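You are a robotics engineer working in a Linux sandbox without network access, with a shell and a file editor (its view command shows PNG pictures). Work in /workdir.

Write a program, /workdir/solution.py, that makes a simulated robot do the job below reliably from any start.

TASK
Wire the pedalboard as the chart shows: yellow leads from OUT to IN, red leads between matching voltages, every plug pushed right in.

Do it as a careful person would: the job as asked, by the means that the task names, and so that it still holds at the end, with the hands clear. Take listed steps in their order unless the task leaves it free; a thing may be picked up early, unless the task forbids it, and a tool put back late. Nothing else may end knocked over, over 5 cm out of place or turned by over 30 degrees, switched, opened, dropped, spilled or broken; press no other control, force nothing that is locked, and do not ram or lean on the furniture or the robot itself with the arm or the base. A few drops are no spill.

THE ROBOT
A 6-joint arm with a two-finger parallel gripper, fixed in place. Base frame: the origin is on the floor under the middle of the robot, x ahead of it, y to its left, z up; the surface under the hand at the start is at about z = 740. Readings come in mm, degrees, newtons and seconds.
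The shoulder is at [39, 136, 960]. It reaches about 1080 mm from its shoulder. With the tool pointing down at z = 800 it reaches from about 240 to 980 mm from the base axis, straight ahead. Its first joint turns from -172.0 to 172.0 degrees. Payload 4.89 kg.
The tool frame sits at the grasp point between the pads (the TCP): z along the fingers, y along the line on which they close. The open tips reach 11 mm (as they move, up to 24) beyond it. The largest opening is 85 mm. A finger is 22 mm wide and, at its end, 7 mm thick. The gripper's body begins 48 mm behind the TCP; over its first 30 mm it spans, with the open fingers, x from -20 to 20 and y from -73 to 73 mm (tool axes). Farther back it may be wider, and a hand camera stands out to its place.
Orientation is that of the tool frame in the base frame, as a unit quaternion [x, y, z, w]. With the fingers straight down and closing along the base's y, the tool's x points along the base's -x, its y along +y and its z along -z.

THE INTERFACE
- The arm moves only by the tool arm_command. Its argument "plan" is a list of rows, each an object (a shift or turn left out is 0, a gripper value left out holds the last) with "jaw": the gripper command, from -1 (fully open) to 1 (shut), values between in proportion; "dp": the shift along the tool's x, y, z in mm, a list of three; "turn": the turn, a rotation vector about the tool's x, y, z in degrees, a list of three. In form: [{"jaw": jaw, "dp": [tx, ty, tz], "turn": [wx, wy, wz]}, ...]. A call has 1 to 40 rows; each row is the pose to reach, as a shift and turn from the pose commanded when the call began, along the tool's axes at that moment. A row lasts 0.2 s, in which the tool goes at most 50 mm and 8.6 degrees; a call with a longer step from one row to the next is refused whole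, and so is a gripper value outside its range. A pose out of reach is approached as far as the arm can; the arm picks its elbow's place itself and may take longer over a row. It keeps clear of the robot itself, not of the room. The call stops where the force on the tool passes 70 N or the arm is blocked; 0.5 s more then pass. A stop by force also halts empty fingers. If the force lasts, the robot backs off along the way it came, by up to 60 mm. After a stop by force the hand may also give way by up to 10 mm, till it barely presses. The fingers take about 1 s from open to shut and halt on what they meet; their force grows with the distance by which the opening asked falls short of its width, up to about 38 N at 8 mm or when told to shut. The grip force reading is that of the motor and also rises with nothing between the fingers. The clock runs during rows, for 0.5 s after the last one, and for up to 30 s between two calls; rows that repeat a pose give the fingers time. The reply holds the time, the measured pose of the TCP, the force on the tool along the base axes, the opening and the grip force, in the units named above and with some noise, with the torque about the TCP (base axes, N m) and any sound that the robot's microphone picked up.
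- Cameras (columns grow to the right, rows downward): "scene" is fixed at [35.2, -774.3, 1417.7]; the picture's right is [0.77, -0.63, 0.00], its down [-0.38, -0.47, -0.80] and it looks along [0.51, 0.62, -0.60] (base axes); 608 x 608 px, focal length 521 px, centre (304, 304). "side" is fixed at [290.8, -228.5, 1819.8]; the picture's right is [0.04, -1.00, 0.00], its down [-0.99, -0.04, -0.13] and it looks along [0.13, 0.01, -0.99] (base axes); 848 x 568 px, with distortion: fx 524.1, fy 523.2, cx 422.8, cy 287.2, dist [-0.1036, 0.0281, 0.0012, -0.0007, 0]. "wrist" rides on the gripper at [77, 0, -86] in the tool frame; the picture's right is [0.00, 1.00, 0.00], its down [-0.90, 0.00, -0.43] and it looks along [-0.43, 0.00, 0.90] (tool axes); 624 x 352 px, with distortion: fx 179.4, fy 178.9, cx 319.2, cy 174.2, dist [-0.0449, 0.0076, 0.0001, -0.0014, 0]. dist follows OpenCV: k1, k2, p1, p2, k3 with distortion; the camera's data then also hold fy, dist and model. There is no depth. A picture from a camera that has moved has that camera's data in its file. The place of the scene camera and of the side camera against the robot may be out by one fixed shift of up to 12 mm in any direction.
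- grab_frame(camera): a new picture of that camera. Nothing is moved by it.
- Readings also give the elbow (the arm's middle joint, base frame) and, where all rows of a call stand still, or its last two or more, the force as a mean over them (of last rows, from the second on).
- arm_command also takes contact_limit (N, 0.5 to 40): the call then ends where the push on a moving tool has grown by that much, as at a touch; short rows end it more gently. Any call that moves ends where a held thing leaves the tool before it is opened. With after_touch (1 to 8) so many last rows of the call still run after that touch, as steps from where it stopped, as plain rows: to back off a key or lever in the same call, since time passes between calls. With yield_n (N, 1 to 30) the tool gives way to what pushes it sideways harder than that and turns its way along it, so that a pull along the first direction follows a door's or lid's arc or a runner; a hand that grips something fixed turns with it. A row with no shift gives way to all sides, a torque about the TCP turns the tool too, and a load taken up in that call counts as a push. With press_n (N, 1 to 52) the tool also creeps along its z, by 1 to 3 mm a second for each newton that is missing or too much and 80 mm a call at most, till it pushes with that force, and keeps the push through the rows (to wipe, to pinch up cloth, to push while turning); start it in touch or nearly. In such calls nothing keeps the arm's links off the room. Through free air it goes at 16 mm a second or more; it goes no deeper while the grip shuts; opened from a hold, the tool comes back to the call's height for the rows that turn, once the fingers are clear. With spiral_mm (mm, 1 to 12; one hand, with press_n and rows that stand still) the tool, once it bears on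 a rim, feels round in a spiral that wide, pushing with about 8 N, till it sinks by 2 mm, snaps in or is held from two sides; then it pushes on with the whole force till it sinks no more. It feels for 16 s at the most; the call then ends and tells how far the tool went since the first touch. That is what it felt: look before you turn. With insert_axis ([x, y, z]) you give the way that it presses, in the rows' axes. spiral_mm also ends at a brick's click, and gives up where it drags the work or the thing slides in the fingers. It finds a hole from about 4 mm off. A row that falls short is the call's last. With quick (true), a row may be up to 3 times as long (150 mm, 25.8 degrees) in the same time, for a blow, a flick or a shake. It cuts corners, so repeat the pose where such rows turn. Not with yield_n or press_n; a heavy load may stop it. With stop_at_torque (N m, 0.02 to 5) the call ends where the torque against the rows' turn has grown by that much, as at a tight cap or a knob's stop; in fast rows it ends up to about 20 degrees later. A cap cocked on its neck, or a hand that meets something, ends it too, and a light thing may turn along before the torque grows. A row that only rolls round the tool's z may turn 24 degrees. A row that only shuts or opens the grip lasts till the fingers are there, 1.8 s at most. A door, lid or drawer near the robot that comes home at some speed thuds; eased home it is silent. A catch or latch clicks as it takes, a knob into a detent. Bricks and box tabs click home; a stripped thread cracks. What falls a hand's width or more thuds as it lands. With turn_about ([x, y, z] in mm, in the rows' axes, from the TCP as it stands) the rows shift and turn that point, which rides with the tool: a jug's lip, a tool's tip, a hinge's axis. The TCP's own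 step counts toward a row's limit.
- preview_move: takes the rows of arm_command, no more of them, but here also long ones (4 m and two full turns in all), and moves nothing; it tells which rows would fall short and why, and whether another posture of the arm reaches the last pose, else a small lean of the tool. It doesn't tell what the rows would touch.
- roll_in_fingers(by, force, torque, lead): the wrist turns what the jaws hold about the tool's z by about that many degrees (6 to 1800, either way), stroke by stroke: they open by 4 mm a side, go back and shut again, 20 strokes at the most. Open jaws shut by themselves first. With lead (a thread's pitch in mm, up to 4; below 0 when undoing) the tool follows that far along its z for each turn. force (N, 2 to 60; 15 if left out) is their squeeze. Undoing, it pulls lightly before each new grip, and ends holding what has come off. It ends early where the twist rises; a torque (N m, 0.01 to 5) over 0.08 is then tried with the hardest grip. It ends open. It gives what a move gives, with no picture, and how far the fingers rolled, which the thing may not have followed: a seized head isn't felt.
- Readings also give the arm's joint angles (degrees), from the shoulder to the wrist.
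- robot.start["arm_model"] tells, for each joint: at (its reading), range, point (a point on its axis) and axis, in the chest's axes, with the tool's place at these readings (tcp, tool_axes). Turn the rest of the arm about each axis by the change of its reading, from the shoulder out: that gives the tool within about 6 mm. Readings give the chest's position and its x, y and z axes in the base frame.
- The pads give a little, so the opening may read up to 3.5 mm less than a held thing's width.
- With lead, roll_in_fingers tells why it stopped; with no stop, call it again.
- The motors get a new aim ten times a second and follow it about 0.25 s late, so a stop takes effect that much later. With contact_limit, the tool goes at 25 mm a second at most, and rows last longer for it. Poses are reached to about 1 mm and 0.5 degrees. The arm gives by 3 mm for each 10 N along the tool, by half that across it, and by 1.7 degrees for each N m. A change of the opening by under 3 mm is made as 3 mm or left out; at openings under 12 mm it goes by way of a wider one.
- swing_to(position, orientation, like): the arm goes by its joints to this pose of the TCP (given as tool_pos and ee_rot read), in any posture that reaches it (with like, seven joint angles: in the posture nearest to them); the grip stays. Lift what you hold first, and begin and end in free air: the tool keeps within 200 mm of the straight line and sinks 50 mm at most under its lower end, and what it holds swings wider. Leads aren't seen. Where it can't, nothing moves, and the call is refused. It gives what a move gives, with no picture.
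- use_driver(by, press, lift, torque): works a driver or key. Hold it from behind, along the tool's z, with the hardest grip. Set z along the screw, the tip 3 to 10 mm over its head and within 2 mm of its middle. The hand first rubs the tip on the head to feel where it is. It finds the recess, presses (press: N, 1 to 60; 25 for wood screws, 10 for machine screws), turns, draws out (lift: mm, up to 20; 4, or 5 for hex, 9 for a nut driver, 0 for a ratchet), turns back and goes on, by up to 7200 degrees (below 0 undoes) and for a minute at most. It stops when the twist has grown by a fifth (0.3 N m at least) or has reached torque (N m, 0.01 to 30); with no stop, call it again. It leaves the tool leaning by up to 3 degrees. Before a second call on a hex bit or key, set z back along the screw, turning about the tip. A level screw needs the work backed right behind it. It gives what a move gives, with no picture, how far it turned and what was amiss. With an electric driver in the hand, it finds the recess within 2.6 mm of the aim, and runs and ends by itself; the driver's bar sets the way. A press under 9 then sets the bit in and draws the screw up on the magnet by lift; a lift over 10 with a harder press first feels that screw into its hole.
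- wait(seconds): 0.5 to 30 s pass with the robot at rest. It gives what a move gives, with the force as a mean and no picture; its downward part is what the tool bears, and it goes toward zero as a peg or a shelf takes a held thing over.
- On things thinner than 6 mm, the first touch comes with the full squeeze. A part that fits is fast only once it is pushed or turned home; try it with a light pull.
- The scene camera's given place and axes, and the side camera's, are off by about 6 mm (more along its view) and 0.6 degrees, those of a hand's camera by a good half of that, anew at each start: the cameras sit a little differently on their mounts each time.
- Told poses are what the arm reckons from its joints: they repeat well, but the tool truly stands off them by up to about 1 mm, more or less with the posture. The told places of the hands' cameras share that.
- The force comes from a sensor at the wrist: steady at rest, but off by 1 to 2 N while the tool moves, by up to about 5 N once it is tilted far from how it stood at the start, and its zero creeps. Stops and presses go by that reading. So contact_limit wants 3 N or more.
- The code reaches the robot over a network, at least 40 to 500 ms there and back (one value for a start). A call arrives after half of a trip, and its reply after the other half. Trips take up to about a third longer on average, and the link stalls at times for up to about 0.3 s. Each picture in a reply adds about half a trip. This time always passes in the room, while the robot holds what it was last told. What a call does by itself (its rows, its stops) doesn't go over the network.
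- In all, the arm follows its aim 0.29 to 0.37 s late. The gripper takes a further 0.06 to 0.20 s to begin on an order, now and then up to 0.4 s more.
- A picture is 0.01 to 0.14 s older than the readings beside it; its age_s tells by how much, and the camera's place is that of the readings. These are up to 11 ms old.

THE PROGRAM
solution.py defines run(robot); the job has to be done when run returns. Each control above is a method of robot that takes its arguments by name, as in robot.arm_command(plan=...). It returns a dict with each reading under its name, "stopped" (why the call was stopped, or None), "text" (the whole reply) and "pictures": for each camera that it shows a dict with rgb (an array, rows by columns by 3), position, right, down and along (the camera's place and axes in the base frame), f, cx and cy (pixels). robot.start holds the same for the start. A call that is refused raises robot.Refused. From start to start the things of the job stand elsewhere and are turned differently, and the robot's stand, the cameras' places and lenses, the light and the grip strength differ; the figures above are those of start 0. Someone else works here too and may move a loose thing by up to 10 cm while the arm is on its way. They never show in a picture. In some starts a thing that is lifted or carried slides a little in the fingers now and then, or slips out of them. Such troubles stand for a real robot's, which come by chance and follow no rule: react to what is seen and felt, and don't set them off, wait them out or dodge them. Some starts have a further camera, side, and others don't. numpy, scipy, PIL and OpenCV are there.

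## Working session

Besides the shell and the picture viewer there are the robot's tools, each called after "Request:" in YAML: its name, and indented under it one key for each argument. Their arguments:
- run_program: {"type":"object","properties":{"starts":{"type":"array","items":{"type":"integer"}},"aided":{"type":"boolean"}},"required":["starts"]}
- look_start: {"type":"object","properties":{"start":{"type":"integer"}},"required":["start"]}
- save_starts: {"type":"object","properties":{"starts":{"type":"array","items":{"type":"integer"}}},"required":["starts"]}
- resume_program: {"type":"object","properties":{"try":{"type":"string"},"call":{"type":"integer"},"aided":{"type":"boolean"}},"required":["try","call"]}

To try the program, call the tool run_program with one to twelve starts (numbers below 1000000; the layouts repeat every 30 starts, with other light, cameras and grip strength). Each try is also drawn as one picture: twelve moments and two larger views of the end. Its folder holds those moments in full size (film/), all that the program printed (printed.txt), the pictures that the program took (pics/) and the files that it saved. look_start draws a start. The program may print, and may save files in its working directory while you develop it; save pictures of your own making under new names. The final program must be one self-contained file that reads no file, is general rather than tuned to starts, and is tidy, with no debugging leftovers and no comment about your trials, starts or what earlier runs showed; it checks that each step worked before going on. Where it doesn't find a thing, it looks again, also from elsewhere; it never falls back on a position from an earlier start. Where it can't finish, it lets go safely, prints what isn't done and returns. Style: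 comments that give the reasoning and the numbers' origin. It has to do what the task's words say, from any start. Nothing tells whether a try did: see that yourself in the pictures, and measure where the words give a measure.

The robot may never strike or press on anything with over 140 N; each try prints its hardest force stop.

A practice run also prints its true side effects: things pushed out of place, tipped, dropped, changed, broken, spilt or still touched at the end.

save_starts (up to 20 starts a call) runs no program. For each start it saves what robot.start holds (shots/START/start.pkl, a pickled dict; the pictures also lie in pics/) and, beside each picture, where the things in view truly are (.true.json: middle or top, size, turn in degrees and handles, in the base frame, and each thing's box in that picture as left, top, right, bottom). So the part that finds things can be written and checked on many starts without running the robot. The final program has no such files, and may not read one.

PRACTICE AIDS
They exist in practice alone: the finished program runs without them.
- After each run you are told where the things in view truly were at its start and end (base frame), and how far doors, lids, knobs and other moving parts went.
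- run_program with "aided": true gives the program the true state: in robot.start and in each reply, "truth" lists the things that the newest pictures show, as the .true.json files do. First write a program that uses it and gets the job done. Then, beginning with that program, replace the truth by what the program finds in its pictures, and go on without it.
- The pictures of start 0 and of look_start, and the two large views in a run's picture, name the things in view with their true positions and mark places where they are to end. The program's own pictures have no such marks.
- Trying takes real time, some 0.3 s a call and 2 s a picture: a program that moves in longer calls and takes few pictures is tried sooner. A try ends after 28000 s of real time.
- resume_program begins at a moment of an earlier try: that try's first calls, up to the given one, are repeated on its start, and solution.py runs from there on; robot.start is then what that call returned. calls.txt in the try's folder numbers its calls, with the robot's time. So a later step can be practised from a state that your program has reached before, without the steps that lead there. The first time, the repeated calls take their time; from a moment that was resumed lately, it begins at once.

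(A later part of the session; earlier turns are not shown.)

```bash
cd /workdir && cat src/00_head.py src/10_board.py
```

```text
"""Wire the pedalboard: three yellow patch leads and four red power leads.

Lengths are in mm and angles in degrees. Board coordinates have their origin in the middle of the
pedals' row of sockets, u to the right along that row, v to the back and the third axis up.
"""
import itertools
from collections import namedtuple
from contextlib import suppress
from dataclasses import dataclass

import cv2
import numpy as np
from scipy.optimize import least_squares
from scipy.spatial.transform import Rotation

UP = np.array([0.0, 0.0, 1.0])

# ---------------------------------------------------------------------------------------------
# The things. Sizes are measured in calibrated pictures of the hand camera.
# ---------------------------------------------------------------------------------------------
TABLE_Z = 740.0
BOARD_HEIGHT = 65.5             # table to the tops of the pedals and of the battery pack
PLATE_HEIGHT = 14.0             # the black plate under them
PEDALS = {'ECHO': -158.4, 'TREMOLO': -52.8, 'DRIVE': 52.8, 'FUZZ': 158.4}     # u of each middle
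OUTLETS = {'18V': -90.0, '15V': -30.0, '12V': 30.0, '9V': 90.0}
OUTLET_V = 77.0
SOCKETS = {f'{pedal} {name}': (u + du, 0.0) for pedal, u in PEDALS.items()
           for name, du in (('OUT', -30.0), ('DC', 0.0), ('IN', 30.0))}
SOCKETS.update({name: (u, OUTLET_V) for name, u in OUTLETS.items()})

# What the chart shows, in the order of work. The patch leads come first, as the limp power leads
# would cover their jacks. The outlets are filled from the left, as the hand leans over those to
# the right. Of each power lead, the socket from which its free end reaches the table comes first.
PATCHES = [('ECHO IN', 'TREMOLO OUT'), ('TREMOLO IN', 'DRIVE OUT'), ('DRIVE IN', 'FUZZ OUT')]
FEEDS = [('18V', 'DRIVE DC'), ('15V', 'TREMOLO DC'), ('ECHO DC', '12V'), ('FUZZ DC', '9V')]

CHART_HALF_WIDTH, CHART_LENGTH, CHART_LEAN = 210.0, 297.0, 30.0      # an A3 card, leaning back

RGB = {'blue': (40, 85, 180), 'orange': (225, 120, 35), 'green': (60, 145, 55),
       'red': (190, 35, 35), 'grey': (175, 178, 182), 'black': (45, 45, 48),
       'wood': (190, 165, 120), 'white': (200, 198, 192)}
PEDAL_COLOURS = ('blue', 'orange', 'green', 'red')


@dataclass(frozen=True)
class Kind:
    """A kind of lead. Each plug is a metal pin, a coloured barrel and a black boot, in a line."""
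    colour: str
    radius: float
    barrel: float
    pin: float
    boot: float
    cord: float
    hang: float     # how far below the TCP the other plug ends when one is held up


YELLOW = Kind('yellow', 7.0, 30.0, 30.0, 10.0, 185.0, 110.0)
RED = Kind('red', 6.0, 26.0, 10.0, 10.0, 290.0, 275.0)


def unit(v):
    v = np.asarray(v, float)
    return v / np.maximum(np.linalg.norm(v, axis=-1, keepdims=True), 1e-9)


def heading(azimuth):
    """The level direction at this angle from the base's x."""
    a = np.radians(azimuth)
    return np.stack([np.cos(a), np.sin(a), np.zeros_like(a)], -1)


def azimuth_of(v):
    return np.degrees(np.arctan2(v[..., 1], v[..., 0]))


def wrap(angle):
    return (angle + 180.0) % 360.0 - 180.0


def axes(z, x):
    """The right-handed frame with this z, and its x as near as can be to the one given."""
    z = unit(z)
    x = unit(x - np.sum(x * z, -1, keepdims=True) * z)
    return np.stack([x, np.cross(z, x), z], -1)


def grid(*ranges):
    return np.array(list(itertools.product(*ranges)), float)


class Frame:
    """An upright frame (the board's or the chart's); facing is the azimuth of its v."""

    def __init__(self, origin, facing):
        self.origin, self.facing = np.array(origin, float), float(facing)
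        self.u, self.v = heading(facing - 90.0), heading(facing)
        self.rot = np.stack([self.u, self.v, UP], 1)

    def to_base(self, points):
        return np.asarray(points, float) @ self.rot.T + self.origin

    def to_local(self, points):
        return (np.asarray(points, float) - self.origin) @ self.rot

    def socket(self, name):
        return self.to_base([*SOCKETS[name], 0.0])


# ---------------------------------------------------------------------------------------------
# Pictures, and finding the board and the chart in them.
# ---------------------------------------------------------------------------------------------
class View:
    """A picture with its camera. correction: a shift and a turn of the camera in its own axes.

    hand is the tool's pose and the fingers' opening, if the camera rides on it.
    """

    def __init__(self, picture, hand=None, correction=np.zeros(6), gains=1.0):
        self.rgb = np.asarray(picture['rgb'], np.float32)
        self.hand, self.gains = hand, gains
        self.focal = np.array([picture['f'], picture.get('fy', picture['f'])])
        self.centre = np.array([picture['cx'], picture['cy']])
        self.dist = picture.get('dist', np.zeros(5))
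        self.told_position = np.array(picture['position'], float)
        told = np.stack([picture['right'], picture['down'], picture['along']], 1)
        self.told_rot = Rotation.from_matrix(told).as_matrix()
        self.cache = {}
        self.correct(correction)

    def correct(self, correction):
        self.position = self.told_position + self.told_rot @ correction[:3]
        self.rot = self.told_rot @ Rotation.from_rotvec(correction[3:], degrees=True).as_matrix()

    def project(self, points):
        """Pixels of points in the base frame; far outside the picture if they are behind it."""
        local = (np.asarray(points) - self.position) @ self.rot
        depth = np.maximum(local[..., 2], 1.0)
        x, y = local[..., 0] / depth, local[..., 1] / depth
        k1, k2, p1, p2, k3 = self.dist
        r2 = np.minimum(x * x + y * y, 6.0)
        gain = 1 + r2 * (k1 + r2 * (k2 + r2 * k3))
        xd = x * gain + 2 * p1 * x * y + p2 * (r2 + 2 * x * x)
        yd = y * gain + p1 * (r2 + 2 * y * y) + 2 * p2 * x * y
        return np.stack([xd, yd], -1) * self.focal + self.centre

    def shows(self, pixels):
        """Which pixels are in the picture, and not behind the fingers or the palm."""
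        col, row = pixels[..., 0], pixels[..., 1]
        height, width = self.rgb.shape[:2]
        inside = (col > 1) & (col < width - 2) & (row > 1) & (row < height - 2)
        if self.hand is not None:
            (position, rot), opening = self.hand
            corners = [(PAD, side * opening / 2, tip_reach(opening)) for side in (-1, 1)]
            left, right = self.project(position + corners @ rot.T)
            down = row - min(left[1], right[1]) + 4
            aside = np.abs(col - (left[0] + right[0]) / 2) - (right[0] - left[0]) / 2
            # Each finger widens from its tip, faster from its knuckle on; then comes the palm.
            finger = 22 + 0.6 * down + 2.0 * np.maximum(down - 40 + opening / 4, 0)
            inside &= (down < 0) | (aside > finger) | (aside < 0) & (down < 85)
        return inside


def sample(image, pixels):
    """Bilinear values of an image at pixels given in an array of any shape."""
    flat = np.clip(pixels.reshape(-1, 2), -9, 9999).astype(np.float32)
    count, width = len(flat), min(max(len(flat), 1), 4096)      # remap wants sides under 32767
    flat = np.pad(flat, ((0, -count % width), (0, 0))).reshape(-1, width, 2)
    values = cv2.remap(image, flat, None, cv2.INTER_LINEAR, borderMode=cv2.BORDER_REPLICATE)
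    return values.reshape((-1,) + image.shape[2:])[:count].reshape(pixels.shape[:-1] + image.shape[2:])


def tints(rgb):
    """Two opponent colours and a little of the brightness: hardly changed by light or glare."""
    r, g, b = np.moveaxis(np.asarray(rgb, np.float32), -1, 0)
    total = r + g + b + 60
    return np.stack([(r - g) / total, (g - b) / total, 0.15 * np.log(total)], -1)


def board_pattern():
    """Points on and round the board, and their colours."""
    spots = []
    for u, colour in zip(PEDALS.values(), PEDAL_COLOURS):
        spots += [((u + du, v, 0), colour) for du in (-34, 0, 34) for v in (-92, -60, -32, 8)]
    spots += [((u, v, 0), 'grey') for u in (-120, -60, 0, 60, 120) for v in (52, 85)]
    plate = PLATE_HEIGHT - BOARD_HEIGHT
    spots += [((u, v, plate), 'black') for u in (-200, -170, 170, 200) for v in (65, 90)]
    spots += [((u, v, -BOARD_HEIGHT), 'wood') for u, v in
              [(-260, 80), (260, 80), (-190, 125), (-190, -135), (0, -135), (190, -135)]]
    return np.array([p for p, _ in spots], float), tints([RGB[c] for _, c in spots])


def chart_pattern():
    """Points on the chart, given across it and up its slope, and their colours."""
    spots = []
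    for u, colour in zip((-141, -47, 47, 141), PEDAL_COLOURS):
        spots += [((u + du, s), colour) for du in (-30, 0, 30) for s in (68, 100, 136)]
    spots += [((u, s), 'white') for u in (-198, 198) for s in (20, 100, 180, 240)]
    spots += [((u, s), 'white') for u in (-140, -47, 47, 140) for s in (35, 185)]
    lean = np.radians(CHART_LEAN)
    points = [(u, s * np.sin(lean), s * np.cos(lean)) for (u, s), _ in spots]
    return np.array(points), tints([RGB[c] for _, c in spots])


def pattern_match(views, pattern, poses, z, blur):
    """How well the pattern fits at each pose (x, y, facing): correlations, summed over views."""
    points, wanted = pattern
    u, v = heading(poses[:, 2] - 90.0), heading(poses[:, 2])
    places = points[:, :1] * u[:, None] + points[:, 1:2] * v[:, None]
    places[..., :2] += poses[:, None, :2]
    places[..., 2] = z + points[:, 2]
    total = np.zeros(len(poses))
    for view in views:
        distance = np.linalg.norm(places[len(poses) // 2].mean(0) - view.position)
        image = tints(cv2.GaussianBlur(view.rgb, (0, 0), max(0.7, blur * view.focal[0] / distance)))
        pixels = view.project(places)
        weight = view.shows(pixels)[..., None].astype(np.float32)
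        count = weight.sum(1, keepdims=True) + 1e-6
        seen = sample(image, pixels)
        seen = (seen - (seen * weight).sum(1, keepdims=True) / count) * weight
        model = (wanted - (wanted * weight).sum(1, keepdims=True) / count) * weight
        scale = np.sqrt(((seen ** 2).sum((1, 2)) + 0.3) * (wanted.var(0).sum() * len(wanted)))
        total += (seen * model).sum((1, 2)) / scale
    return total


def find_pattern(views, pattern, z, xs, ys, facings):
    """The best pose of a pattern in a coarse grid of poses, refined twice; and how well it fits."""
    poses = grid(xs, ys, facings)
    step = np.array([xs[1] - xs[0], ys[1] - ys[0], facings[1] - facings[0]], float)
    for _ in range(3):
        parts = np.array_split(poses, 1 + len(poses) // 4000)
        scores = np.concatenate([pattern_match(views, pattern, part, z, max(step[0] / 4, 2.0))
                                 for part in parts])
        best = poses[np.argmax(scores)]
        step = step / 3
        poses = best + grid(*[range(-3, 4)] * 3) * step
    quality = max(pattern_match([view], pattern, best[None], z, 2.0)[0] for view in views)
    return Frame([best[0], best[1], z], best[2]), quality


def find_board(views):
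    """Searches all of the table that the arm can work on."""
    return find_pattern(views, board_pattern(), TABLE_Z + BOARD_HEIGHT, np.arange(380, 921, 24),
                        np.arange(-560, 441, 24), np.arange(-40, 41, 10))


def find_chart(views, board):
    """The chart stands somewhere behind the board."""
    x, y = board.origin[:2]
    return find_pattern(views, chart_pattern(), TABLE_Z, np.arange(x + 70, x + 480, 24),
                        np.arange(y - 500, y + 400, 24), np.arange(-40, 41, 10))


def spot_sockets(view, board, names, reach):
    """Pixels of the open sockets within reach (mm) of their expected places: {name: pixel}.

    The surroundings of each socket are redrawn as if seen from above, where it is a dark disc
    (in a bright ring, if it is a jack) that a template finds to a fraction of a pixel.
    """
    cell, half = 0.5, 14
    span = half + int(reach / cell)
    steps = np.arange(-span, span + 1) * cell
    across, along = np.meshgrid(steps, steps)
    radius = np.hypot(across, along)[span - half:span + half + 1, span - half:span + half + 1]
    template = np.clip((radius - 3.3) / 2 + 0.5, 0, 1).astype(np.float32)
    grey = view.rgb.max(-1)
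    found = {}
    for name in names:
        middle = board.socket(name)
        sight = unit(view.position - middle)
        pixels = view.project(middle + across[..., None] * board.u + along[..., None] * board.v)
        if sight[2] < 0.55 or not view.shows(pixels).all():      # too slanted, or hidden
            continue
        match = cv2.matchTemplate(sample(grey, pixels), template, cv2.TM_CCOEFF_NORMED)
        row, col = np.unravel_index(np.argmax(match), match.shape)
        if match[row, col] < 0.6 or min(row, col) < 1 or max(row, col) > len(match) - 2:
            continue
        offset = []
        for index, (a, b, c) in ((col, match[row, col - 1:col + 2]), (row, match[row - 1:row + 2, col])):
            offset.append((index + 0.5 * (a - c) / min(a - 2 * b + c, -1e-6) + half - span) * cell)
        found[name] = view.project(middle + offset[0] * board.u + offset[1] * board.v)
    return found


def calibrate(views, board):
    """The board's pose and the hand camera's mounting error together, from the sockets in views.

    Returns the board, the camera's correction, the number of sightings and their median misfit.
    """
    guess = np.concatenate([board.origin, [board.facing], np.zeros(6)])
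    prior = np.array([3.0, 3.0, 3.0, 0.5, 0.5, 0.5]) / 0.3      # its usual size, per pixel of noise
    for reach in (11, 5, 3):
        sightings = [spot_sockets(view, board, SOCKETS, reach) for view in views]

        def misfit(values):
            frame, errors = Frame(values[:3], values[3]), [values[4:] / prior]
            for view, found in zip(views, sightings):
                view.correct(values[4:])
                if found:
                    places = np.array([frame.socket(name) for name in found])
                    errors.append((view.project(places) - list(found.values())).ravel())
            return np.concatenate(errors)

        guess = least_squares(misfit, guess, loss='soft_l1', f_scale=0.5).x
        errors = np.abs(misfit(guess)[6:])
        board = Frame(guess[:3], guess[3])
    return board, guess[4:], len(errors) // 2, np.median(errors) if len(errors) else np.inf
```

```bash
cd /workdir && cat src/20_plugs.py src/30_model.py
```

```text
# ---------------------------------------------------------------------------------------------
# Finding plugs.
# ---------------------------------------------------------------------------------------------
@dataclass(eq=False)
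class Plug:
    """middle is the middle of the barrel, axis points to the pin."""
    kind: Kind
    middle: np.ndarray
    axis: np.ndarray
    quality: float = 1.0

    @property
    def face(self):
        return self.middle + self.kind.barrel / 2 * self.axis

    @property
    def tip(self):
        return self.face + self.kind.pin * self.axis

    @property
    def tail(self):
        return self.middle - (self.kind.barrel / 2 + self.kind.boot) * self.axis

    def moved(self, by):
        return Plug(self.kind, self.middle + by, self.axis, self.quality)

    def to_base(self, pose):
        return Plug(self.kind, pose[0] + pose[1] @ self.middle, pose[1] @ self.axis, self.quality)

    def to_tool(self, pose):
        return Plug(self.kind, (self.middle - pose[0]) @ pose[1], self.axis @ pose[1], self.quality)


def white_balance(views, board):
    """Gains that take a camera's colour cast off, judged by the bare table round the board."""
    spots = board.to_base(grid(np.arange(-380, 381, 20), np.arange(-130, 180, 20), [-BOARD_HEIGHT]))
    spots = spots[box_distance(board.to_local(spots), (0, 0, -BOARD_HEIGHT), (240, 130, 1)) > 0]
    colours = []
    for view in views:
        pixels = view.project(spots)
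        colours.append(sample(view.rgb, pixels[view.shows(pixels)]))
    colours = np.concatenate(colours) + 1.0
    wood = np.median(colours / colours[:, 1:2], 0)
    return (np.array(RGB['wood']) / RGB['wood'][1] / wood).astype(np.float32)


def ramp(values, low, high):
    return np.clip((values - low) / (high - low), 0, 1)


def colour_map(view, kind):
    """For each pixel: how much it has the lead's colour, and how much the boot's (both 0 to 1).

    Ratios are used, so that shade doesn't matter. Each ramp runs from what the table or the
    orange pedal give to what the lead gives.
    """
    if kind not in view.cache:
        r, g, b = np.moveaxis(view.rgb * view.gains, -1, 0)
        bright = np.maximum(np.maximum(r, g), b)
        scale = bright + 12
        if kind is YELLOW:
            colour = ramp((np.minimum(r, g) - b) / scale, 0.30, 0.54) * ramp(g / (r + 1), 0.62, 0.72)
        else:
            colour = ramp((r - np.maximum(g, b)) / scale, 0.22, 0.55) * ramp((g - b) / scale, 0.32, 0.22)
        around = cv2.GaussianBlur(cv2.dilate(bright, np.ones((9, 9))), (0, 0), 3)
        dark = ramp(bright / (around + 1), 0.7, 0.35) * (1 - colour)
        view.cache[kind] = np.stack([colour, dark], -1).astype(np.float32)
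    return view.cache[kind]


def plug_quality(views, kind, middles, directions):
    """How much like a plug the pictures look at these poses: about 1 for a real one.

    The barrel has to be coloured and the strips beside it and past its ends not, and the boot
    and the cord's start have to be where they belong.
    """
    half, r = kind.barrel / 2, kind.radius
    barrel = grid(np.linspace(-half + 3, half - 3, 5), (-0.55 * r, 0, 0.55 * r))
    sides = grid(np.linspace(-half + 2, half - 2, 4), (-r - 2.5, r + 2.5))
    ends = grid((-half - 5, half + 5), (-0.7 * r, 0, 0.7 * r))
    boot = grid((-half - 5, -half - 7.5), (0,))
    cord = grid((-half - kind.boot - 3, -half - kind.boot - 6), (0,))
    spots = np.concatenate([barrel, sides, ends, boot, cord])
    splits = np.cumsum([len(barrel), len(sides), len(ends), len(boot)])
    total, count, worst = 0.0, 0, 9.0
    for view in views:
        across = unit(np.cross(directions, middles - view.position))
        pixels = view.project(middles[..., None, :] + spots[:, :1] * directions[..., None, :]
                              + spots[:, 1:] * across[..., None, :])
        inner, beside, past, black, thin = (part.mean(-2) for part in
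                                            np.split(sample(colour_map(view, kind), pixels), splits, -2))
        score = (0.7 * (inner[..., 0] - beside[..., 0] - 0.7 * past[..., 0])
                 + inner[..., 0] * (0.2 * black[..., 1] + 0.15 * thin[..., 0]))
        shown = view.shows(pixels[..., :len(barrel), :]).all(-1)
        total, count = total + score * shown, count + shown
        worst = np.minimum(worst, np.where(shown, score, 9.0))
    return np.where(count >= min(len(views), 2), 0.7 * total / np.maximum(count, 1) + 0.3 * worst, 0.0)


def pixel_rays(view, pixels):
    """Unit rays through pixels, in the base frame."""
    matrix = np.array([[view.focal[0], 0, view.centre[0]], [0, view.focal[1], view.centre[1]], [0, 0, 1]])
    flat = cv2.undistortPoints(pixels.reshape(-1, 1, 2).astype(float), matrix, np.asarray(view.dist))[:, 0]
    return unit(np.column_stack([flat, np.ones(len(flat))])) @ view.rot.T


def outline_misfit(plug, view, rays, seen):
    """The barrel and the boot, drawn with soft edges along these rays, less what is seen there."""
    kind, offset = plug.kind, plug.middle - view.position
    cosine = rays @ plug.axis
    sine = np.sqrt(np.maximum(1 - cosine ** 2, 0.02))
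    aside = np.abs(np.cross(rays, plug.axis) @ offset) / sine       # from the axis to each ray
    along = (cosine * (rays @ offset) - offset @ plug.axis) / sine ** 2
    soft = 2.5 * np.linalg.norm(offset) / view.focal[0]             # edges are 2.5 pixels wide

    def cylinder(middle, half, radius):
        bulge = np.sqrt(np.maximum(radius ** 2 - aside ** 2, 0)) * np.abs(cosine)
        past_end = (np.abs(along - middle) - half) * sine - bulge
        return ramp(radius - aside, -soft / 2, soft / 2) * ramp(-past_end, -soft / 2, soft / 2)

    barrel = cylinder(0.0, kind.barrel / 2, kind.radius)
    boot = cylinder(-(kind.barrel + kind.boot) / 2, kind.boot / 2, 0.55 * kind.radius) * (1 - barrel)
    return np.concatenate([barrel - seen[:, 0], 0.4 * (boot - seen[:, 1])])


def fit_plug(views, plug, moves, turns, stiffness=0.02):
    """Fits a plug to its outline, moving it only along the moves and turning it toward the turns."""
    kind, data = plug.kind, []
    for view in views:
        ends = view.project(np.array([plug.face, plug.tail]))
        reach = (kind.radius + 5) * view.focal[0] / np.linalg.norm(plug.middle - view.position) * 1.3
        low, high = (ends.min(0) - reach).astype(int), (ends.max(0) + reach).astype(int)
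        if view.shows(view.project(plug.middle)) and (high - low).max() < 250:
            pixels = np.stack(np.meshgrid(*map(np.arange, low, high)), -1).reshape(-1, 2).astype(float)
            pixels = pixels[(segment_distance(pixels, *ends) < reach) & view.shows(pixels)]
            data.append((view, pixel_rays(view, pixels), sample(colour_map(view, kind), pixels)))
    if not data:
        return Plug(kind, plug.middle, plug.axis, 0.0)

    def posed(values):      # a turn is counted as mm at 20 mm from the middle
        return Plug(kind, plug.middle + values[:len(moves)] @ moves,
                    unit(plug.axis + values[len(moves):] @ turns / 20.0))

    def misfit(values):
        return np.concatenate([outline_misfit(posed(values), *d) for d in data] + [stiffness * values])

    fitted = posed(least_squares(lambda x: misfit(x - 10), np.full(len(moves) + len(turns), 10.0),
                                 diff_step=0.01, xtol=1e-3, ftol=1e-4, max_nfev=20).x - 10)
    fitted.quality = float(plug_quality(views, kind, fitted.middle, fitted.axis))
    return fitted


def fit_free(views, plug):
    across = axes(plug.axis, np.array([0.6, 0.48, 0.64])).T[:2]
    return fit_plug(views, plug, np.eye(3), across)


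def fit_lying(views, plug):
    return fit_plug(views, plug, np.eye(3)[:2], unit(np.cross(plug.axis, UP))[None])


def blob_response(views, kind, points):
    """How much there is a blob of the colour, as thick as a barrel, at each point in all views."""
    response, count = np.full(len(points), 9.0), 0
    for view in views:
        pixels = view.project(points)
        shown = view.shows(pixels)
        if shown.any():
            size = kind.radius * view.focal[0] / np.median(np.linalg.norm(points[shown] - view.position, axis=1))
            colour = colour_map(view, kind)[..., 0]
            blobs = cv2.GaussianBlur(colour, (0, 0), 0.8 * size) - cv2.GaussianBlur(colour, (0, 0), 3 * size)
            response = np.where(shown, np.minimum(response, sample(blobs, pixels)), response)
            count = count + shown
    return np.where(count >= min(len(views), 2), response, 0.0)


def find_plugs(views, kind, points, lying, most=12):
    """The plugs whose barrels are near any of the points, the clearest first.

    If they are taken to be lying on the table, one view will do; otherwise it takes two.
    """
    if lying:
        directions, nudges = heading(np.arange(0.0, 360.0, 10.0)), grid(*[(-4, -2, 0, 2, 4)] * 2, (0,))
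    else:
        index = np.arange(240) + 0.5        # evenly over the sphere, on a golden-angle spiral
        height = 1 - index / 120
        directions = heading(137.508 * index) * np.sqrt(1 - height ** 2)[:, None] + height[:, None] * UP
        nudges = np.concatenate([np.zeros((1, 3)), 3.5 * np.eye(3), -3.5 * np.eye(3)])
    response = blob_response(views, kind, points)
    points, response = points[response > 0.2], response[response > 0.2]
    plugs = []
    for _ in range(3 * most):
        if not len(points) or len(plugs) >= most:
            break
        peak = points[np.argmax(response)]
        middles, tried = np.broadcast_arrays((peak + nudges)[:, None], directions[None])
        scores = plug_quality(views, kind, middles, tried)
        best = np.unravel_index(np.argmax(scores), scores.shape)
        spent = np.linalg.norm(points - peak, axis=1) < 11
        if scores[best] > 0.35:
            plug = (fit_lying if lying else fit_free)(views, Plug(kind, middles[best], tried[best]))
            if plug.quality > 0.5 and all(np.linalg.norm(plug.middle - p.middle) > 10 for p in plugs):
                plugs.append(plug)
                spent |= segment_distance(points, plug.face, plug.tail) < kind.radius + 3
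        points, response = points[~spent], response[~spent]
    return sorted(plugs, key=lambda p: -p.quality)


def axial_offset(view, plug, reach=14.0):
    """How much farther along its axis a plug is than was thought; None if it isn't there.

    The step from the barrel to the black boot shows on their centre line against any background.
    """
    kind, half = plug.kind, plug.kind.barrel / 2
    sight = view.position - (plug.middle - half * plug.axis)
    frame = axes(plug.axis, sight)
    rim = kind.radius if sight @ plug.axis > 0 else 0.65 * kind.radius    # from behind: the boot's
    step, boot, barrel = 0.25, 20, 32           # 5 mm of the boot and 8 mm of the barrel are compared
    offsets = np.arange(-reach - boot * step, reach + barrel * step, step)
    local = grid((rim,), (-1.2, 0, 1.2), offsets - half).reshape(3, -1, 3)
    pixels = view.project(plug.middle + local @ frame.T)
    r, g, b = (sample(view.rgb, pixels) * view.gains).mean(0).T
    strength = np.minimum(r, g) - b if kind is YELLOW else r - np.maximum(g, b)
    colour = sample(colour_map(view, kind), pixels)[..., 0].mean(0)
    bright = np.maximum(r, g)
    best = None
    for i in range(boot, len(offsets) - barrel):
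        behind, ahead = slice(i - boot, i - 4), slice(i + 4, i + barrel)
        if (colour[ahead].mean() > 0.6 and strength[behind].mean() < 0.45 * strength[ahead].mean()
                and bright[behind].mean() < 0.6 * bright[ahead].mean() and view.shows(pixels[1, i])):
            rise = strength[i:i + 6].mean() - strength[i - 6:i].mean()
            if best is None or rise > best[0]:
                best = rise, offsets[i] - step / 2


def clutter(views, points):
    """For each point: how much of a lead, of either colour, the views show there (0 to 1)."""
    most = np.zeros(points.shape[:-1])
    for view in views:
        pixels = view.project(points)
        for kind in (YELLOW, RED):
            most = np.maximum(most, sample(colour_map(view, kind), pixels)[..., 0] * view.shows(pixels))
    return most


def box_points(low, high, step):
    ranges = [np.arange(a, b + 0.1, step) for a, b in zip(low, high)]
    return np.stack(np.meshgrid(*ranges, indexing='ij'), -1).reshape(-1, 3)


# ---------------------------------------------------------------------------------------------
# The arm and the room as shapes, to plan with. Poses are (position, rotation matrix), also stacked.
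# ---------------------------------------------------------------------------------------------
# Link lengths, from the joint axes in robot.start['arm_model'].
SHOULDER = np.array([60.0, 0.0, 960.0])
UPPER_ARM, FOREARM, FOREARM_SIDE, WRIST_SIDE, WRIST_LINK, HAND = 425.0, 392.0, 7.0, 134.0, 100.0, 242.0

TIP = 24.0                      # the nearly shut fingers reach this far past the TCP
PAD = 11.0                      # half of a finger's width
OPEN = 85.0
CAMERA = np.array([77.0, 0.0, -86.0])
TOOL_DOWN = np.diag([1.0, -1.0, -1.0])


def hand_rotation(azimuth, pitch, tilt=0.0):
    """The camera on the side azimuth; the fingers swung from straight down toward it by pitch."""
    angles = np.stack(np.broadcast_arrays(azimuth, tilt, -np.asarray(pitch, float)), -1)
    return Rotation.from_euler('ZXY', angles, degrees=True).as_matrix() @ TOOL_DOWN


class Posture:
    """The arm's elbow-up posture for tool poses, and whether it can take them with room to spare."""

    def __init__(self, position, rot):
        z = rot[..., 2]
        self.wrist = position - HAND * z
        reach = self.wrist - SHOULDER
        radius = np.maximum(np.hypot(reach[..., 0], reach[..., 1]), WRIST_SIDE + 1)
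        self.pan = azimuth_of(reach) - np.degrees(np.arcsin(WRIST_SIDE / radius))
        out, side = heading(self.pan), heading(self.pan + 90.0)
        link = unit(np.cross(z, side))
        self.roll = np.degrees(np.arctan2(np.sum(np.cross(-link, rot[..., 0]) * z, -1),
                                          np.sum(-link * rot[..., 0], -1)))
        self.knuckle = self.wrist - WRIST_LINK * link
        self.forearm_end = self.knuckle - (WRIST_SIDE - FOREARM_SIDE) * side
        ahead, above = np.sum((self.knuckle - SHOULDER) * out, -1), self.knuckle[..., 2] - SHOULDER[2]
        self.span = span = np.hypot(ahead, above)
        cosine = (UPPER_ARM ** 2 + span ** 2 - FOREARM ** 2) / (2 * UPPER_ARM * span)
        rise = np.arctan2(above, ahead) + np.arccos(np.clip(cosine, -1, 1))
        self.elbow = (SHOULDER + FOREARM_SIDE * side
                      + UPPER_ARM * (np.cos(rise)[..., None] * out + np.sin(rise)[..., None] * UP))
        # Folded tighter than 185 mm the wrist meets the shoulder; 817 mm is the stretched arm.
        self.possible = ((span > 185) & (span < 800) & (ahead > 120) & (np.abs(self.roll) < 171)
                         & (np.abs(np.sum(z * side, -1)) < 0.94))

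    def balls(self):
        """Centres and radii of balls round the wrist's housings and the forearm."""
        forearm = self.elbow - self.forearm_end
        centres = [self.knuckle, (self.knuckle + self.forearm_end) / 2, (self.knuckle + self.wrist) / 2]
        centres += [self.forearm_end + share * forearm for share in (0.0, 0.2, 0.45)]
        return np.stack(centres, -2), np.array([62.0, 48.0, 48.0, 62.0, 45.0, 45.0])


def tip_reach(opening):
    """The fingers move on an arc: wide open they reach 11 mm past the TCP."""
    return TIP - 13.0 * (max(opening - 10.0, 0.0) / 75.0) ** 2


def hand_balls(opening):
    """Balls (x, y, z, radius) that make up the hand in the tool frame; the first 24 are the pads."""
    tip, gap = tip_reach(opening), opening / 2
    balls = [(x, s * (gap + 3.5), tip - back, 3.5)
             for s in (-1, 1) for x in (-7.5, 0, 7.5) for back in (3.5, 11, 19, 27)]
    for s in (-1, 1):
        for x in (-1, 1):
            balls += [(5 * x, s * (gap + 8), tip - 38, 8), (6 * x, s * (gap + 14), tip - 52, 13),
                      (7 * x, s * (0.3 * opening + 32), -45, 13),
                      (5 * x, s * (0.12 * opening + 47), -66, 15)]
        balls += [(0, 22 * s, -66, 20), (-47, 7 * s, -103, 19), (-47, 7 * s, -122, 19)]   # palm, box
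    balls += [(0, 0, z, 40) for z in (-105, -130, -160, -195)] + [(0, 0, -242, 50), (0, 0, -265, 48)]
    balls += [(82, 0, -97, 21), (64, 0, -117, 12), (48, 0, -134, 12)]                 # camera, stalk
    return np.array(balls, float)


def segment_distance(points, start, end):
    along = end - start
    share = np.clip((points - start) @ along / (along @ along + 1e-9), 0, 1)
    return np.linalg.norm(points - start - share[..., None] * along, axis=-1)


def box_distance(points, middle, half):
    out = np.abs(points - middle) - half
    return np.linalg.norm(np.maximum(out, 0), axis=-1) + np.minimum(out.max(-1), 0)


Clearance = namedtuple('Clearance', 'pads rest table cords')


class Room:
    """What the arm has to keep clear of."""

    def __init__(self, board, chart):
        self.board, self.chart = board, chart
        self.seated = {}        # socket name: the kind of plug that is home in it

    @property
    def table(self):
        return self.board.origin[2] - BOARD_HEIGHT

    def plug_in(self, name, kind):
        """A plug as it stands when it is home in this socket."""
        return Plug(kind, self.board.socket(name) + kind.barrel / 2 * UP, -UP)

    def board_distance(self, points):
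        local = self.board.to_local(points)
        distance = box_distance(local, (0, -3, PLATE_HEIGHT - BOARD_HEIGHT - 10), (214, 107, 10))
        distance = np.minimum(distance, box_distance(local, (0, 68, -30), (130, 25, 30)))
        # The pedals are alike and symmetric, so fold them all onto one half of one.
        local[..., 0] = np.abs(np.abs(np.abs(local[..., 0]) - 105.6) - 52.8)
        distance = np.minimum(distance, box_distance(local, (0, -42.5, -30), (44, 58, 30)))
        distance = np.minimum(distance, box_distance(local, (16, -49, 5), (3, 3, 5)) - 5.5)    # knob
        return np.minimum(distance, box_distance(local, (0, -90, 7), (1, 1, 7)) - 7.5)   # footswitch

    def chart_distance(self, points):
        """To the wedge that the chart fills, and to the wall, which is no nearer than its foot."""
        u, v, z = np.moveaxis(self.chart.to_local(points), -1, 0)
        lean = np.radians(CHART_LEAN)
        out = np.stack([np.abs(u) - CHART_HALF_WIDTH, z * np.sin(lean) - v * np.cos(lean),
                        z - CHART_LENGTH * np.cos(lean)], -1)
        wedge = np.linalg.norm(np.maximum(out, 0), axis=-1) + np.minimum(out.max(-1), 0)
        foot = self.chart.to_base([[s * CHART_HALF_WIDTH, 185.0, 0] for s in (-1, 1)])
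        return np.minimum(wedge - 8.0, foot[:, 0].max() - points[..., 0])     # 8: its pose's error

    def distance(self, points, loose=(), skip=()):
        """To the nearest hard thing above the table: with these loose plugs, without those sockets'."""
        distance = np.minimum(self.board_distance(points), self.chart_distance(points))
        for name, kind in self.seated.items():
            if name not in skip:
                foot = self.board.socket(name)
                distance = np.minimum(distance, segment_distance(
                    points, foot, foot + (kind.barrel + 3) * UP) - kind.radius)
        for plug in loose:
            distance = np.minimum(distance, segment_distance(points, plug.tip, plug.tail) - plug.kind.radius)
        return distance

    def cord_distance(self, points, skip=()):
        """To the cords of the plugs that are in. They give way, but shouldn't be caught."""
        distance = np.full(points.shape[:-1], 999.0)
        local = self.board.to_local(points)
        for pair in PATCHES:        # the stiff yellow ones stand as arches
            count = sum(name in self.seated for name in pair)
            if count and not set(pair) & set(skip):
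                middle = (SOCKETS[pair[0]][0] + SOCKETS[pair[1]][0]) / 2
                half = (26, 6, 45) if count == 2 else (34, 14, 55)
                distance = np.minimum(distance, box_distance(local, (middle, 0, 80), half))
        for name, kind in self.seated.items():      # the red ones bend over just above the boot
            if kind is RED and name not in skip:
                distance = np.minimum(distance, box_distance(local, (*SOCKETS[name], 46), (3, 3, 6)) - 5)
        return distance

    def clearance(self, position, rot, opening, loose=(), skip=()):
        """How far the pads and the rest of the arm keep off hard things, how far the pads are over
        the table and the hand from the cords; all of it -99 where the arm can't take the pose."""
        balls = hand_balls(opening)
        posture = Posture(position, rot)
        arm_centres, arm_radii = posture.balls()
        hand = position[..., None, :] + balls[:, :3] @ np.swapaxes(rot, -1, -2)
        centres, radii = np.concatenate([hand, arm_centres], -2), np.concatenate([balls[:, 3], arm_radii])
        gaps = self.distance(centres, loose, skip) - radii
        heights = centres[..., 2] - self.table - radii
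        found = [gaps[..., :24], np.minimum(gaps, heights)[..., 24:], heights[..., :24],
                 self.cord_distance(hand, skip) - balls[:, 3]]
        return Clearance(*(np.where(posture.possible, part.min(-1), -99.0) for part in found))


def hand_angles(position, rot):
    """hand_rotation's angles, the azimuth in the turn that the last joint's stops allow."""
    azimuth, tilt, pitch = Rotation.from_matrix(rot @ TOOL_DOWN).as_euler('ZXY', degrees=True).T
    posture = Posture(position, rot)
    natural = posture.pan + 180.0 - posture.roll
    return np.stack([natural + wrap(azimuth - natural), -pitch, tilt], -1)


def interpolate(poses, step=45.0, turn=8.0):
    """Poses along straight legs through those given (the first left out), each a row's worth."""
    positions, rots = [], []
    for (p0, r0), (p1, r1) in zip(poses, poses[1:]):
        a0, a1 = hand_angles(p0, r0), hand_angles(p1, r1)
        count = int(np.ceil(max(np.linalg.norm(p1 - p0) / step, np.linalg.norm(a1 - a0) / turn, 0.1)))
        while True:
            shares = np.arange(count + 1)[:, None] / count
            leg = hand_rotation(*(a0 + shares * (a1 - a0)).T)
            turns = Rotation.from_matrix(np.swapaxes(leg[:-1], 1, 2) @ leg[1:]).magnitude()
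            if np.degrees(turns.max()) <= turn + 0.2:
                break
            count += 1
        positions.append((p0 + shares * (p1 - p0))[1:])
        rots.append(leg[1:])
    return np.concatenate(positions), np.concatenate(rots)


def viewpoint(target, distance, azimuth, pitch, tilt=0.0):
    """The pose from which the hand camera sees the target a little clear of the fingertips."""
    rot = hand_rotation(azimuth, pitch, tilt)
    sight = np.array([-np.sin(np.radians(12.0)), 0.0, np.cos(np.radians(12.0))])
    return target - rot @ (CAMERA + distance * sight), rot


def grasp_pose(plug, side, angle, depth):
    """The hand on a plug: its z at angle to the plug's axis, leaning out to side, camera outmost.

    One corner of each pad passes the axis by depth (on the table that can be the radius at most).
    The other corner is the lowest part of the hand once the plug is upright, so it stays a few
    mm behind the barrel's face.
    """
    sine, cosine = np.sin(np.radians(angle)), np.cos(np.radians(angle))
    z, x = cosine * plug.axis - sine * side, sine * plug.axis + cosine * side
    spare = min(plug.kind.barrel - 23.0, 5.0)
    corner = plug.face - min(2 * PAD * sine + spare, plug.kind.barrel - 5.0) * plug.axis - depth * side
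    return corner - TIP * z + PAD * x, axes(z, x)


def upright_pose(held, face, azimuth):
    """The pose that holds a plug pin down with its face at a point, the hand leaning to azimuth."""
    rot = hand_rotation(azimuth, -np.degrees(np.arctan2(held.axis[0], held.axis[2])))
    return face - rot @ held.face, rot


def shifted(pose, by):
    return pose[0] + by, pose[1]
```

```bash
cd /workdir && cat src/35_plan.py src/40_arm.py src/dev.py
```

```text
# ---------------------------------------------------------------------------------------------
# Planning: routes, viewpoints, grasps, and where to lay things.
# ---------------------------------------------------------------------------------------------
GRASP_ANGLES = (36.0, 42.0, 48.0, 55.0)     # steeper suits the table, flatter suits the sockets
APPROACH = 45.0                             # the last, straight part of the way to a plug

Grasp = namedtuple('Grasp', 'score pose approach')
Load = namedtuple('Load', 'plug anchor hang', defaults=(None, 0.0))


def work_opening(kind):
    """6 mm to spare on each side of a barrel."""
    return 2 * kind.radius + 12.0


def route_slack(room, positions, rots, opening, load, skip):
    """How much room there is at each pose of a route, for the arm and for what it carries.

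    The table counts as higher by the leads on it, and cords count less than hard things.
    """
    free = room.clearance(positions, rots, opening, skip=skip)
    slack = [free.pads + 2, free.rest - 2, np.maximum(free.table - 12, np.minimum(free.table, 2)),
             np.maximum(free.cords, 0.3 * free.cords) + 6]
    if load:
        tip, tail = positions + rots @ load.plug.tip, positions + rots @ load.plug.tail
        slack += [room.distance(tip, skip=skip), tip[:, 2] - room.table, room.cord_distance(tip, skip) + 6]
        if load.anchor is not None:
            slack.append(load.plug.kind.cord - 10 - np.linalg.norm(tail - load.anchor, axis=1))
        if load.hang:
            below = positions[:, None] - np.linspace(0.5, 1.0, 4)[:, None] * load.hang * UP
            gaps = np.minimum(room.distance(below), room.cord_distance(below))
            slack.append(np.maximum(np.minimum(gaps, below[..., 2] - room.table).min(1) - 8, 0))
    return np.min(slack, 0)


def turning_along(points, first, last, rest=None, share=0.0):
    """Poses along a chain of points, the hand's angles going from first to last. If rest is given
    (azimuths at both ends, pitch), they pass through that, which takes this share of the way."""
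    lengths = np.cumsum([0.0, *np.linalg.norm(np.diff(points, axis=0), axis=1) + 1e-3])
    knots, angles = [0.0, 1.0], [first, last]
    if rest:
        knots, angles = [0.0, share, 1 - share, 1.0], [first, (rest[0], rest[2], 0), (rest[1], rest[2], 0), last]
    stops = np.union1d(lengths / lengths[-1], knots)
    positions = np.stack([np.interp(stops, lengths / lengths[-1], column) for column in np.transpose(points)], 1)
    return list(zip(positions, hand_rotation(*(np.interp(stops, knots, column) for column in np.transpose(angles)))))


def plan_route(room, start, goal, opening, load=None, skip=(), via=()):
    """The corners of the cheapest of some up-across-down routes, or None if none of them is free.

    Near the robot the arm reaches best with the fingers straight down, and far from it with the
    hand leaning toward it, so some routes pass through these postures.
    """
    first, last = hand_angles(*start), hand_angles(*goal)
    heights = [(z, z) for z in room.board.origin[2] + np.array([-99, 50, 110, 170, 230, 300])]
    heights += [(start[0][2] + a, goal[0][2] + b) for a, b in ((40, 40), (100, 0), (0, 100), (40, 150))]
    heights = {(max(low, start[0][2]), max(high, goal[0][2])) for low, high in heights}
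    turns = [(None, 0.0), *itertools.product([(first[0], last[0], 0.0), (180.0, 180.0, -35.0)], (0.01, 0.35))]
    routes = []
    for (low, high), turn in itertools.product(sorted(heights), turns):
        corners = turning_along([(*start[0][:2], low), *via, (*goal[0][:2], high)], first, last, *turn)
        corners = corners[int(low == start[0][2]):len(corners) - int(high == goal[0][2])] + [goal]
        slack = route_slack(room, *interpolate([start, start, *corners], 15.0, 4.0), opening, load, skip)
        if slack.min() > min(slack[0], slack[-1], 2.0) - 2.0:
            # The arm cuts corners at speed, so 20 mm of room is worth a detour.
            cost = len(slack) + 2 * len(corners) + 0.03 * np.sum(np.maximum(20 - slack, 0) ** 2)
            routes.append((cost, len(routes), corners))
    return min(routes)[2] if routes else None


def plan_view(room, target, distance, opening, now, wish):
    """The free pose with a clear sight of the target that scores most, by wish(sights) less the
    hand's turn to get there; None if there is none."""
    angles = grid(np.arange(0, 360, 15), np.arange(-45, 46, 15))
    poses = viewpoint(target, distance, *angles.T)
    sights = unit(target - poses[0] - poses[1] @ CAMERA)
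    slack = route_slack(room, *poses, opening, None, ())
    line = target - sights[:, None] * np.linspace(18, distance, 16)[:, None]
    turns = np.abs(hand_angles(*poses) - hand_angles(*now)).sum(1)
    score = (wish(sights) - turns / 600 - 0.03 * np.maximum(25 - slack, 0)
             - 0.15 * np.maximum(8 - room.distance(line).min(1), 0))
    best = np.argmax(np.where(slack > 8, score, -np.inf))
    return (poses[0][best], poses[1][best]) if slack[best] > 8 else None


def plan_lean(room, held, name, wish, skip=()):
    """A score, and the azimuth near wish to which the hand can lean while it plugs in here."""
    leans = room.board.facing + np.arange(0.0, 360.0, 7.5)
    faces = room.board.socket(name) + np.array([0.0, 20.0, 45.0])[:, None, None] * UP
    positions, rots = upright_pose(held, faces, leans)
    free = room.clearance(positions, np.broadcast_to(rots, (3, *rots.shape)), 2 * held.kind.radius + 8,
                          skip=(name, *skip))
    slack = np.min([free.pads + 4, free.rest, np.maximum(free.cords, 0.3 * free.cords) + 8], (0, 1))
    stretch = np.maximum(heading(leans)[:, 0], 0)       # leaning away from the robot
    score = np.where(slack > 3, np.minimum(slack, 10) - 0.03 * np.abs(wrap(leans - wish)) - 6 * stretch, -99.0)
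    return score.max(), leans[np.argmax(score)]


def plan_grasp(room, plug, loose, views, wish=None, skip=()):
    """The best grasp from which the plug can be plugged in, the hand near the azimuth wish."""
    kind = plug.kind
    up, aside = axes(plug.axis, UP + 1e-3 * room.board.v).T[:2]
    turns = np.radians([0.0] if plug.middle[2] < room.table + 20 else np.arange(0.0, 360.0, 15.0))
    sides = np.cos(turns)[:, None] * up + np.sin(turns)[:, None] * aside
    best = None
    for angle, depth in itertools.product(GRASP_ANGLES, (10.0, kind.radius - 0.7, kind.radius - 2.0)):
        positions, rots = grasp_pose(plug, sides, angle, depth)
        approaches = APPROACH * unit(sides + UP)
        way = positions + np.array([0.0, 0.3, 0.65, 1.0])[:, None, None] * approaches
        free = room.clearance(way, np.broadcast_to(rots, (4, *rots.shape)), work_opening(kind), loose, skip)
        free = Clearance(*np.min(free, 1))
        score = (1.5 * np.minimum(free.pads, 4) + 0.8 * np.minimum(free.rest, 12) + 0.3 * np.minimum(free.cords, 0)
                 + 1.2 * min(depth, kind.radius) + 0.3 * depth - 0.15 * angle)
        if wish is not None:
            score -= 0.03 * np.abs(wrap(azimuth_of(rots[..., 0]) - wish))
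        # Cords that lie where the pads come down would be pinched along.
        landing = grid((-PAD, -PAD / 2), (-1, 1), (TIP - 6, TIP)) * (1, work_opening(kind) / 2, 1)
        landing = positions[:, None] + landing @ np.swapaxes(rots, 1, 2)
        score -= 8 * (clutter(views, landing) * (landing[..., 2] < room.table + 12)).max(1)
        score = np.where((free.pads > -1.0) & (free.rest > 2) & (free.table > 0) & (rots[:, 2, 2] < -0.25),
                         score, -np.inf)
        index = np.argmax(score)
        if np.isfinite(score[index]) and (best is None or score[index] > best.score):
            best = Grasp(score[index], (positions[index], rots[index]), approaches[index])
    return best


def plan_laying(room, name, loose, views):
    """Where a power lead's free end can lie while the other is in this socket, and be picked up.

    Dragged behind the plug that is held, it comes to lie 240 mm away, pointing away.
    """
    socket, best = room.board.socket(name), None
    for away in heading(room.board.facing + np.arange(0.0, 360.0, 7.5)):
        plug = Plug(RED, np.append((socket + 240 * away)[:2], room.table + RED.radius), away)
        spot = plug.middle + box_points((-40, -20, 0), (70, 20, 0), 4) @ axes(UP, away).T
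        cord = socket + np.linspace(15, 150, 20)[:, None] * away + 35 * UP
        # Nearer the robot than the pedals, the table may end.
        if (room.board.to_local(spot)[:, 1].min() < -110 or room.distance(spot).min() < 5
                or min(room.distance(cord).min(), room.cord_distance(cord).min()) < 6):
            continue
        grasps = [plan_grasp(room, Plug(RED, plug.middle - 15 * away, heading(azimuth_of(away) + turn)), loose, [])
                  for turn in (-15, 0, 15)]
        score = np.mean([grasp.score if grasp else -10.0 for grasp in grasps])
        score -= 60 * clutter(views, spot).mean()
        if best is None or score > best[0]:
            best = score, plug


def plan_drag(room, held, laid, hover):
    """Poses that lower a hanging plug to the table beyond laid, tip it over and drag it there."""
    touch = laid.tip + 25 * laid.axis
    tipped, end = touch + (RED.hang - 40) * UP - 15 * laid.axis, hover[0] + 12 * UP
    points = [touch + (RED.hang + 20) * UP, tipped, 0.3 * tipped + 0.7 * end, end]
    last, ways = hand_angles(*hover), []
    for share, pitch in itertools.product((0.0, 0.5, 1.0), (last[1], 0.0)):
        first = (last[0] + share * (180.0 - last[0]), pitch, 0.0)
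        way = [*turning_along(points[:3], first, last), (points[3], hover[1]), hover]
        slack = route_slack(room, *interpolate([way[0], *way], 15.0, 4.0), 12.0, Load(held), ())
        if slack.min() > 1:
            ways.append((share + np.mean(np.maximum(20 - slack, 0)), len(ways), way))
    return min(ways)[2] if ways else None


# ---------------------------------------------------------------------------------------------
# The robot.
# ---------------------------------------------------------------------------------------------
class Setback(Exception):
    """A step didn't work; whoever catches this looks again and makes a new plan."""


class Arm:
    """Absolute poses on top of the robot's relative rows. pose is the one last commanded."""

    def __init__(self, robot):
        self.robot = robot
        self.reading = robot.start
        self.pose = self.measured
        self.opening = OPEN
        self.snapped = False        # whether a plug was heard to snap home since this was reset
        self.correction, self.gains = np.zeros(6), 1.0      # of the hand camera

    @property
    def measured(self):
        return (np.array(self.reading['tool_pos'], float),
                Rotation.from_quat(self.reading['ee_rot']).as_matrix())

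    @property
    def force(self):
        return np.array(self.reading.get('mean force', self.reading['ft_force']), float)

    @property
    def width(self):
        return self.reading['gripper_width']

    def rows(self, positions, rots):
        position, rot = self.pose
        turns = Rotation.from_matrix(rot.T @ rots).as_rotvec(degrees=True)
        return [{'dp': shift.tolist(), 'turn': turn.tolist(), 'jaw': 1.0 - 2.0 * self.opening / OPEN}
                for shift, turn in zip((positions - position) @ rot, turns)]

    def command(self, positions, rots, **options):
        """One call. True if it ran through all of its rows."""
        self.reading = self.robot.arm_command(plan=self.rows(positions, rots), **options)
        trace(self, len(positions), options)  # DEV
        self.snapped |= any(line.startswith('heard') and 'snap' in line
                            for line in self.reading['text'].splitlines())
        whole = not self.reading['stopped'] and 'out of reach' not in self.reading['text']
        self.pose = (positions[-1], rots[-1]) if whole and 'press_n' not in options else self.measured
        return whole

    def move(self, *poses, step=45.0, turn=8.0, settle=0, **options):
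        """Straight legs through the poses. True if the arm got there without a stop."""
        positions, rots = interpolate([self.pose, *poses], step, turn)
        order = np.concatenate([np.arange(len(positions)), np.full(settle, len(positions) - 1)])
        while len(order):
            # A call takes 40 rows, and a row's turn is ambiguous from half a turn on.
            turned = Rotation.from_matrix(self.pose[1].T @ rots[order[:40]]).magnitude() > np.radians(170)
            count = np.argmax(turned) if turned.any() else 40
            if not self.command(positions[order[:count]], rots[order[:count]], **options):
                return False
            order = order[count:]
        return True

    def shift(self, by, **options):
        return self.move((self.pose[0] + by, self.pose[1]), **options)

    def grip(self, opening):
        self.opening = opening
        self.shift(np.zeros(3), settle=1)

    def look(self, camera='wrist'):
        picture = self.robot.grab_frame(camera=camera)['pictures'][camera]
        keep(self, picture, camera)  # DEV
        return self.view(picture, camera)

    def view(self, picture, camera):
        if camera != 'wrist':
            return View(picture)
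        return View(picture, (self.measured, self.width), self.correction, self.gains)


import pickle as _pk, time as _tm
_KEPT=[0]; _T=[_tm.time(),_tm.process_time()]
_LOG=[None]
def log(*a):
    if _LOG[0] is None: _LOG[0]=open('log.txt','a',buffering=1)
    print(*a,file=_LOG[0])
_STD=('time','tool_pos','ee_rot','ft_force','torque','gripper_width','gripper_force','joint angles','elbow','chest position','chest axes',"joints allow a turn about the tool's z of",'mean force')
def trace(arm,n,options):
    L=arm.reading; extra=[l[:150] for l in L['text'].split('\n') if l.split(':')[0] not in _STD]
    o={k:(np.round(v,2).tolist() if not isinstance(v,bool) else v) for k,v in options.items() if k!='insert_axis'}
    now=[_tm.time(),_tm.process_time()]
    log('   t%.0f (%.1f/%.1f) %dr'%(L['time'],now[0]-_T[0],now[1]-_T[1],n),o or '','p',L['tool_pos'],'F',arm.force.round(1).tolist(),'w',L['gripper_width'],extra or '')
    _T[:]=now
def keep(arm,picture,camera):
    _KEPT[0]+=1
    d={k:v for k,v in picture.items() if k!='rgb'}
    d['jpg']=cv2.imencode('.png',picture['rgb'])[1]
    d.update(camera=camera,correction=arm.correction,gains=arm.gains,tool=arm.measured,width=arm.width,time=arm.reading['time'])
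    _pk.dump(d,open('k%03d.pkl'%_KEPT[0],'wb')); log('   k%03d'%_KEPT[0],camera)

def show(room,p):
    m=room.board.to_local(p.middle); a=p.axis@room.board.rot
    return '(%.0f %.0f %.1f az%.0f el%.0f q%.2f)'%(*m,np.degrees(np.arctan2(-a[0],a[1]))%360,np.degrees(np.arcsin(a[2])),p.quality)
```

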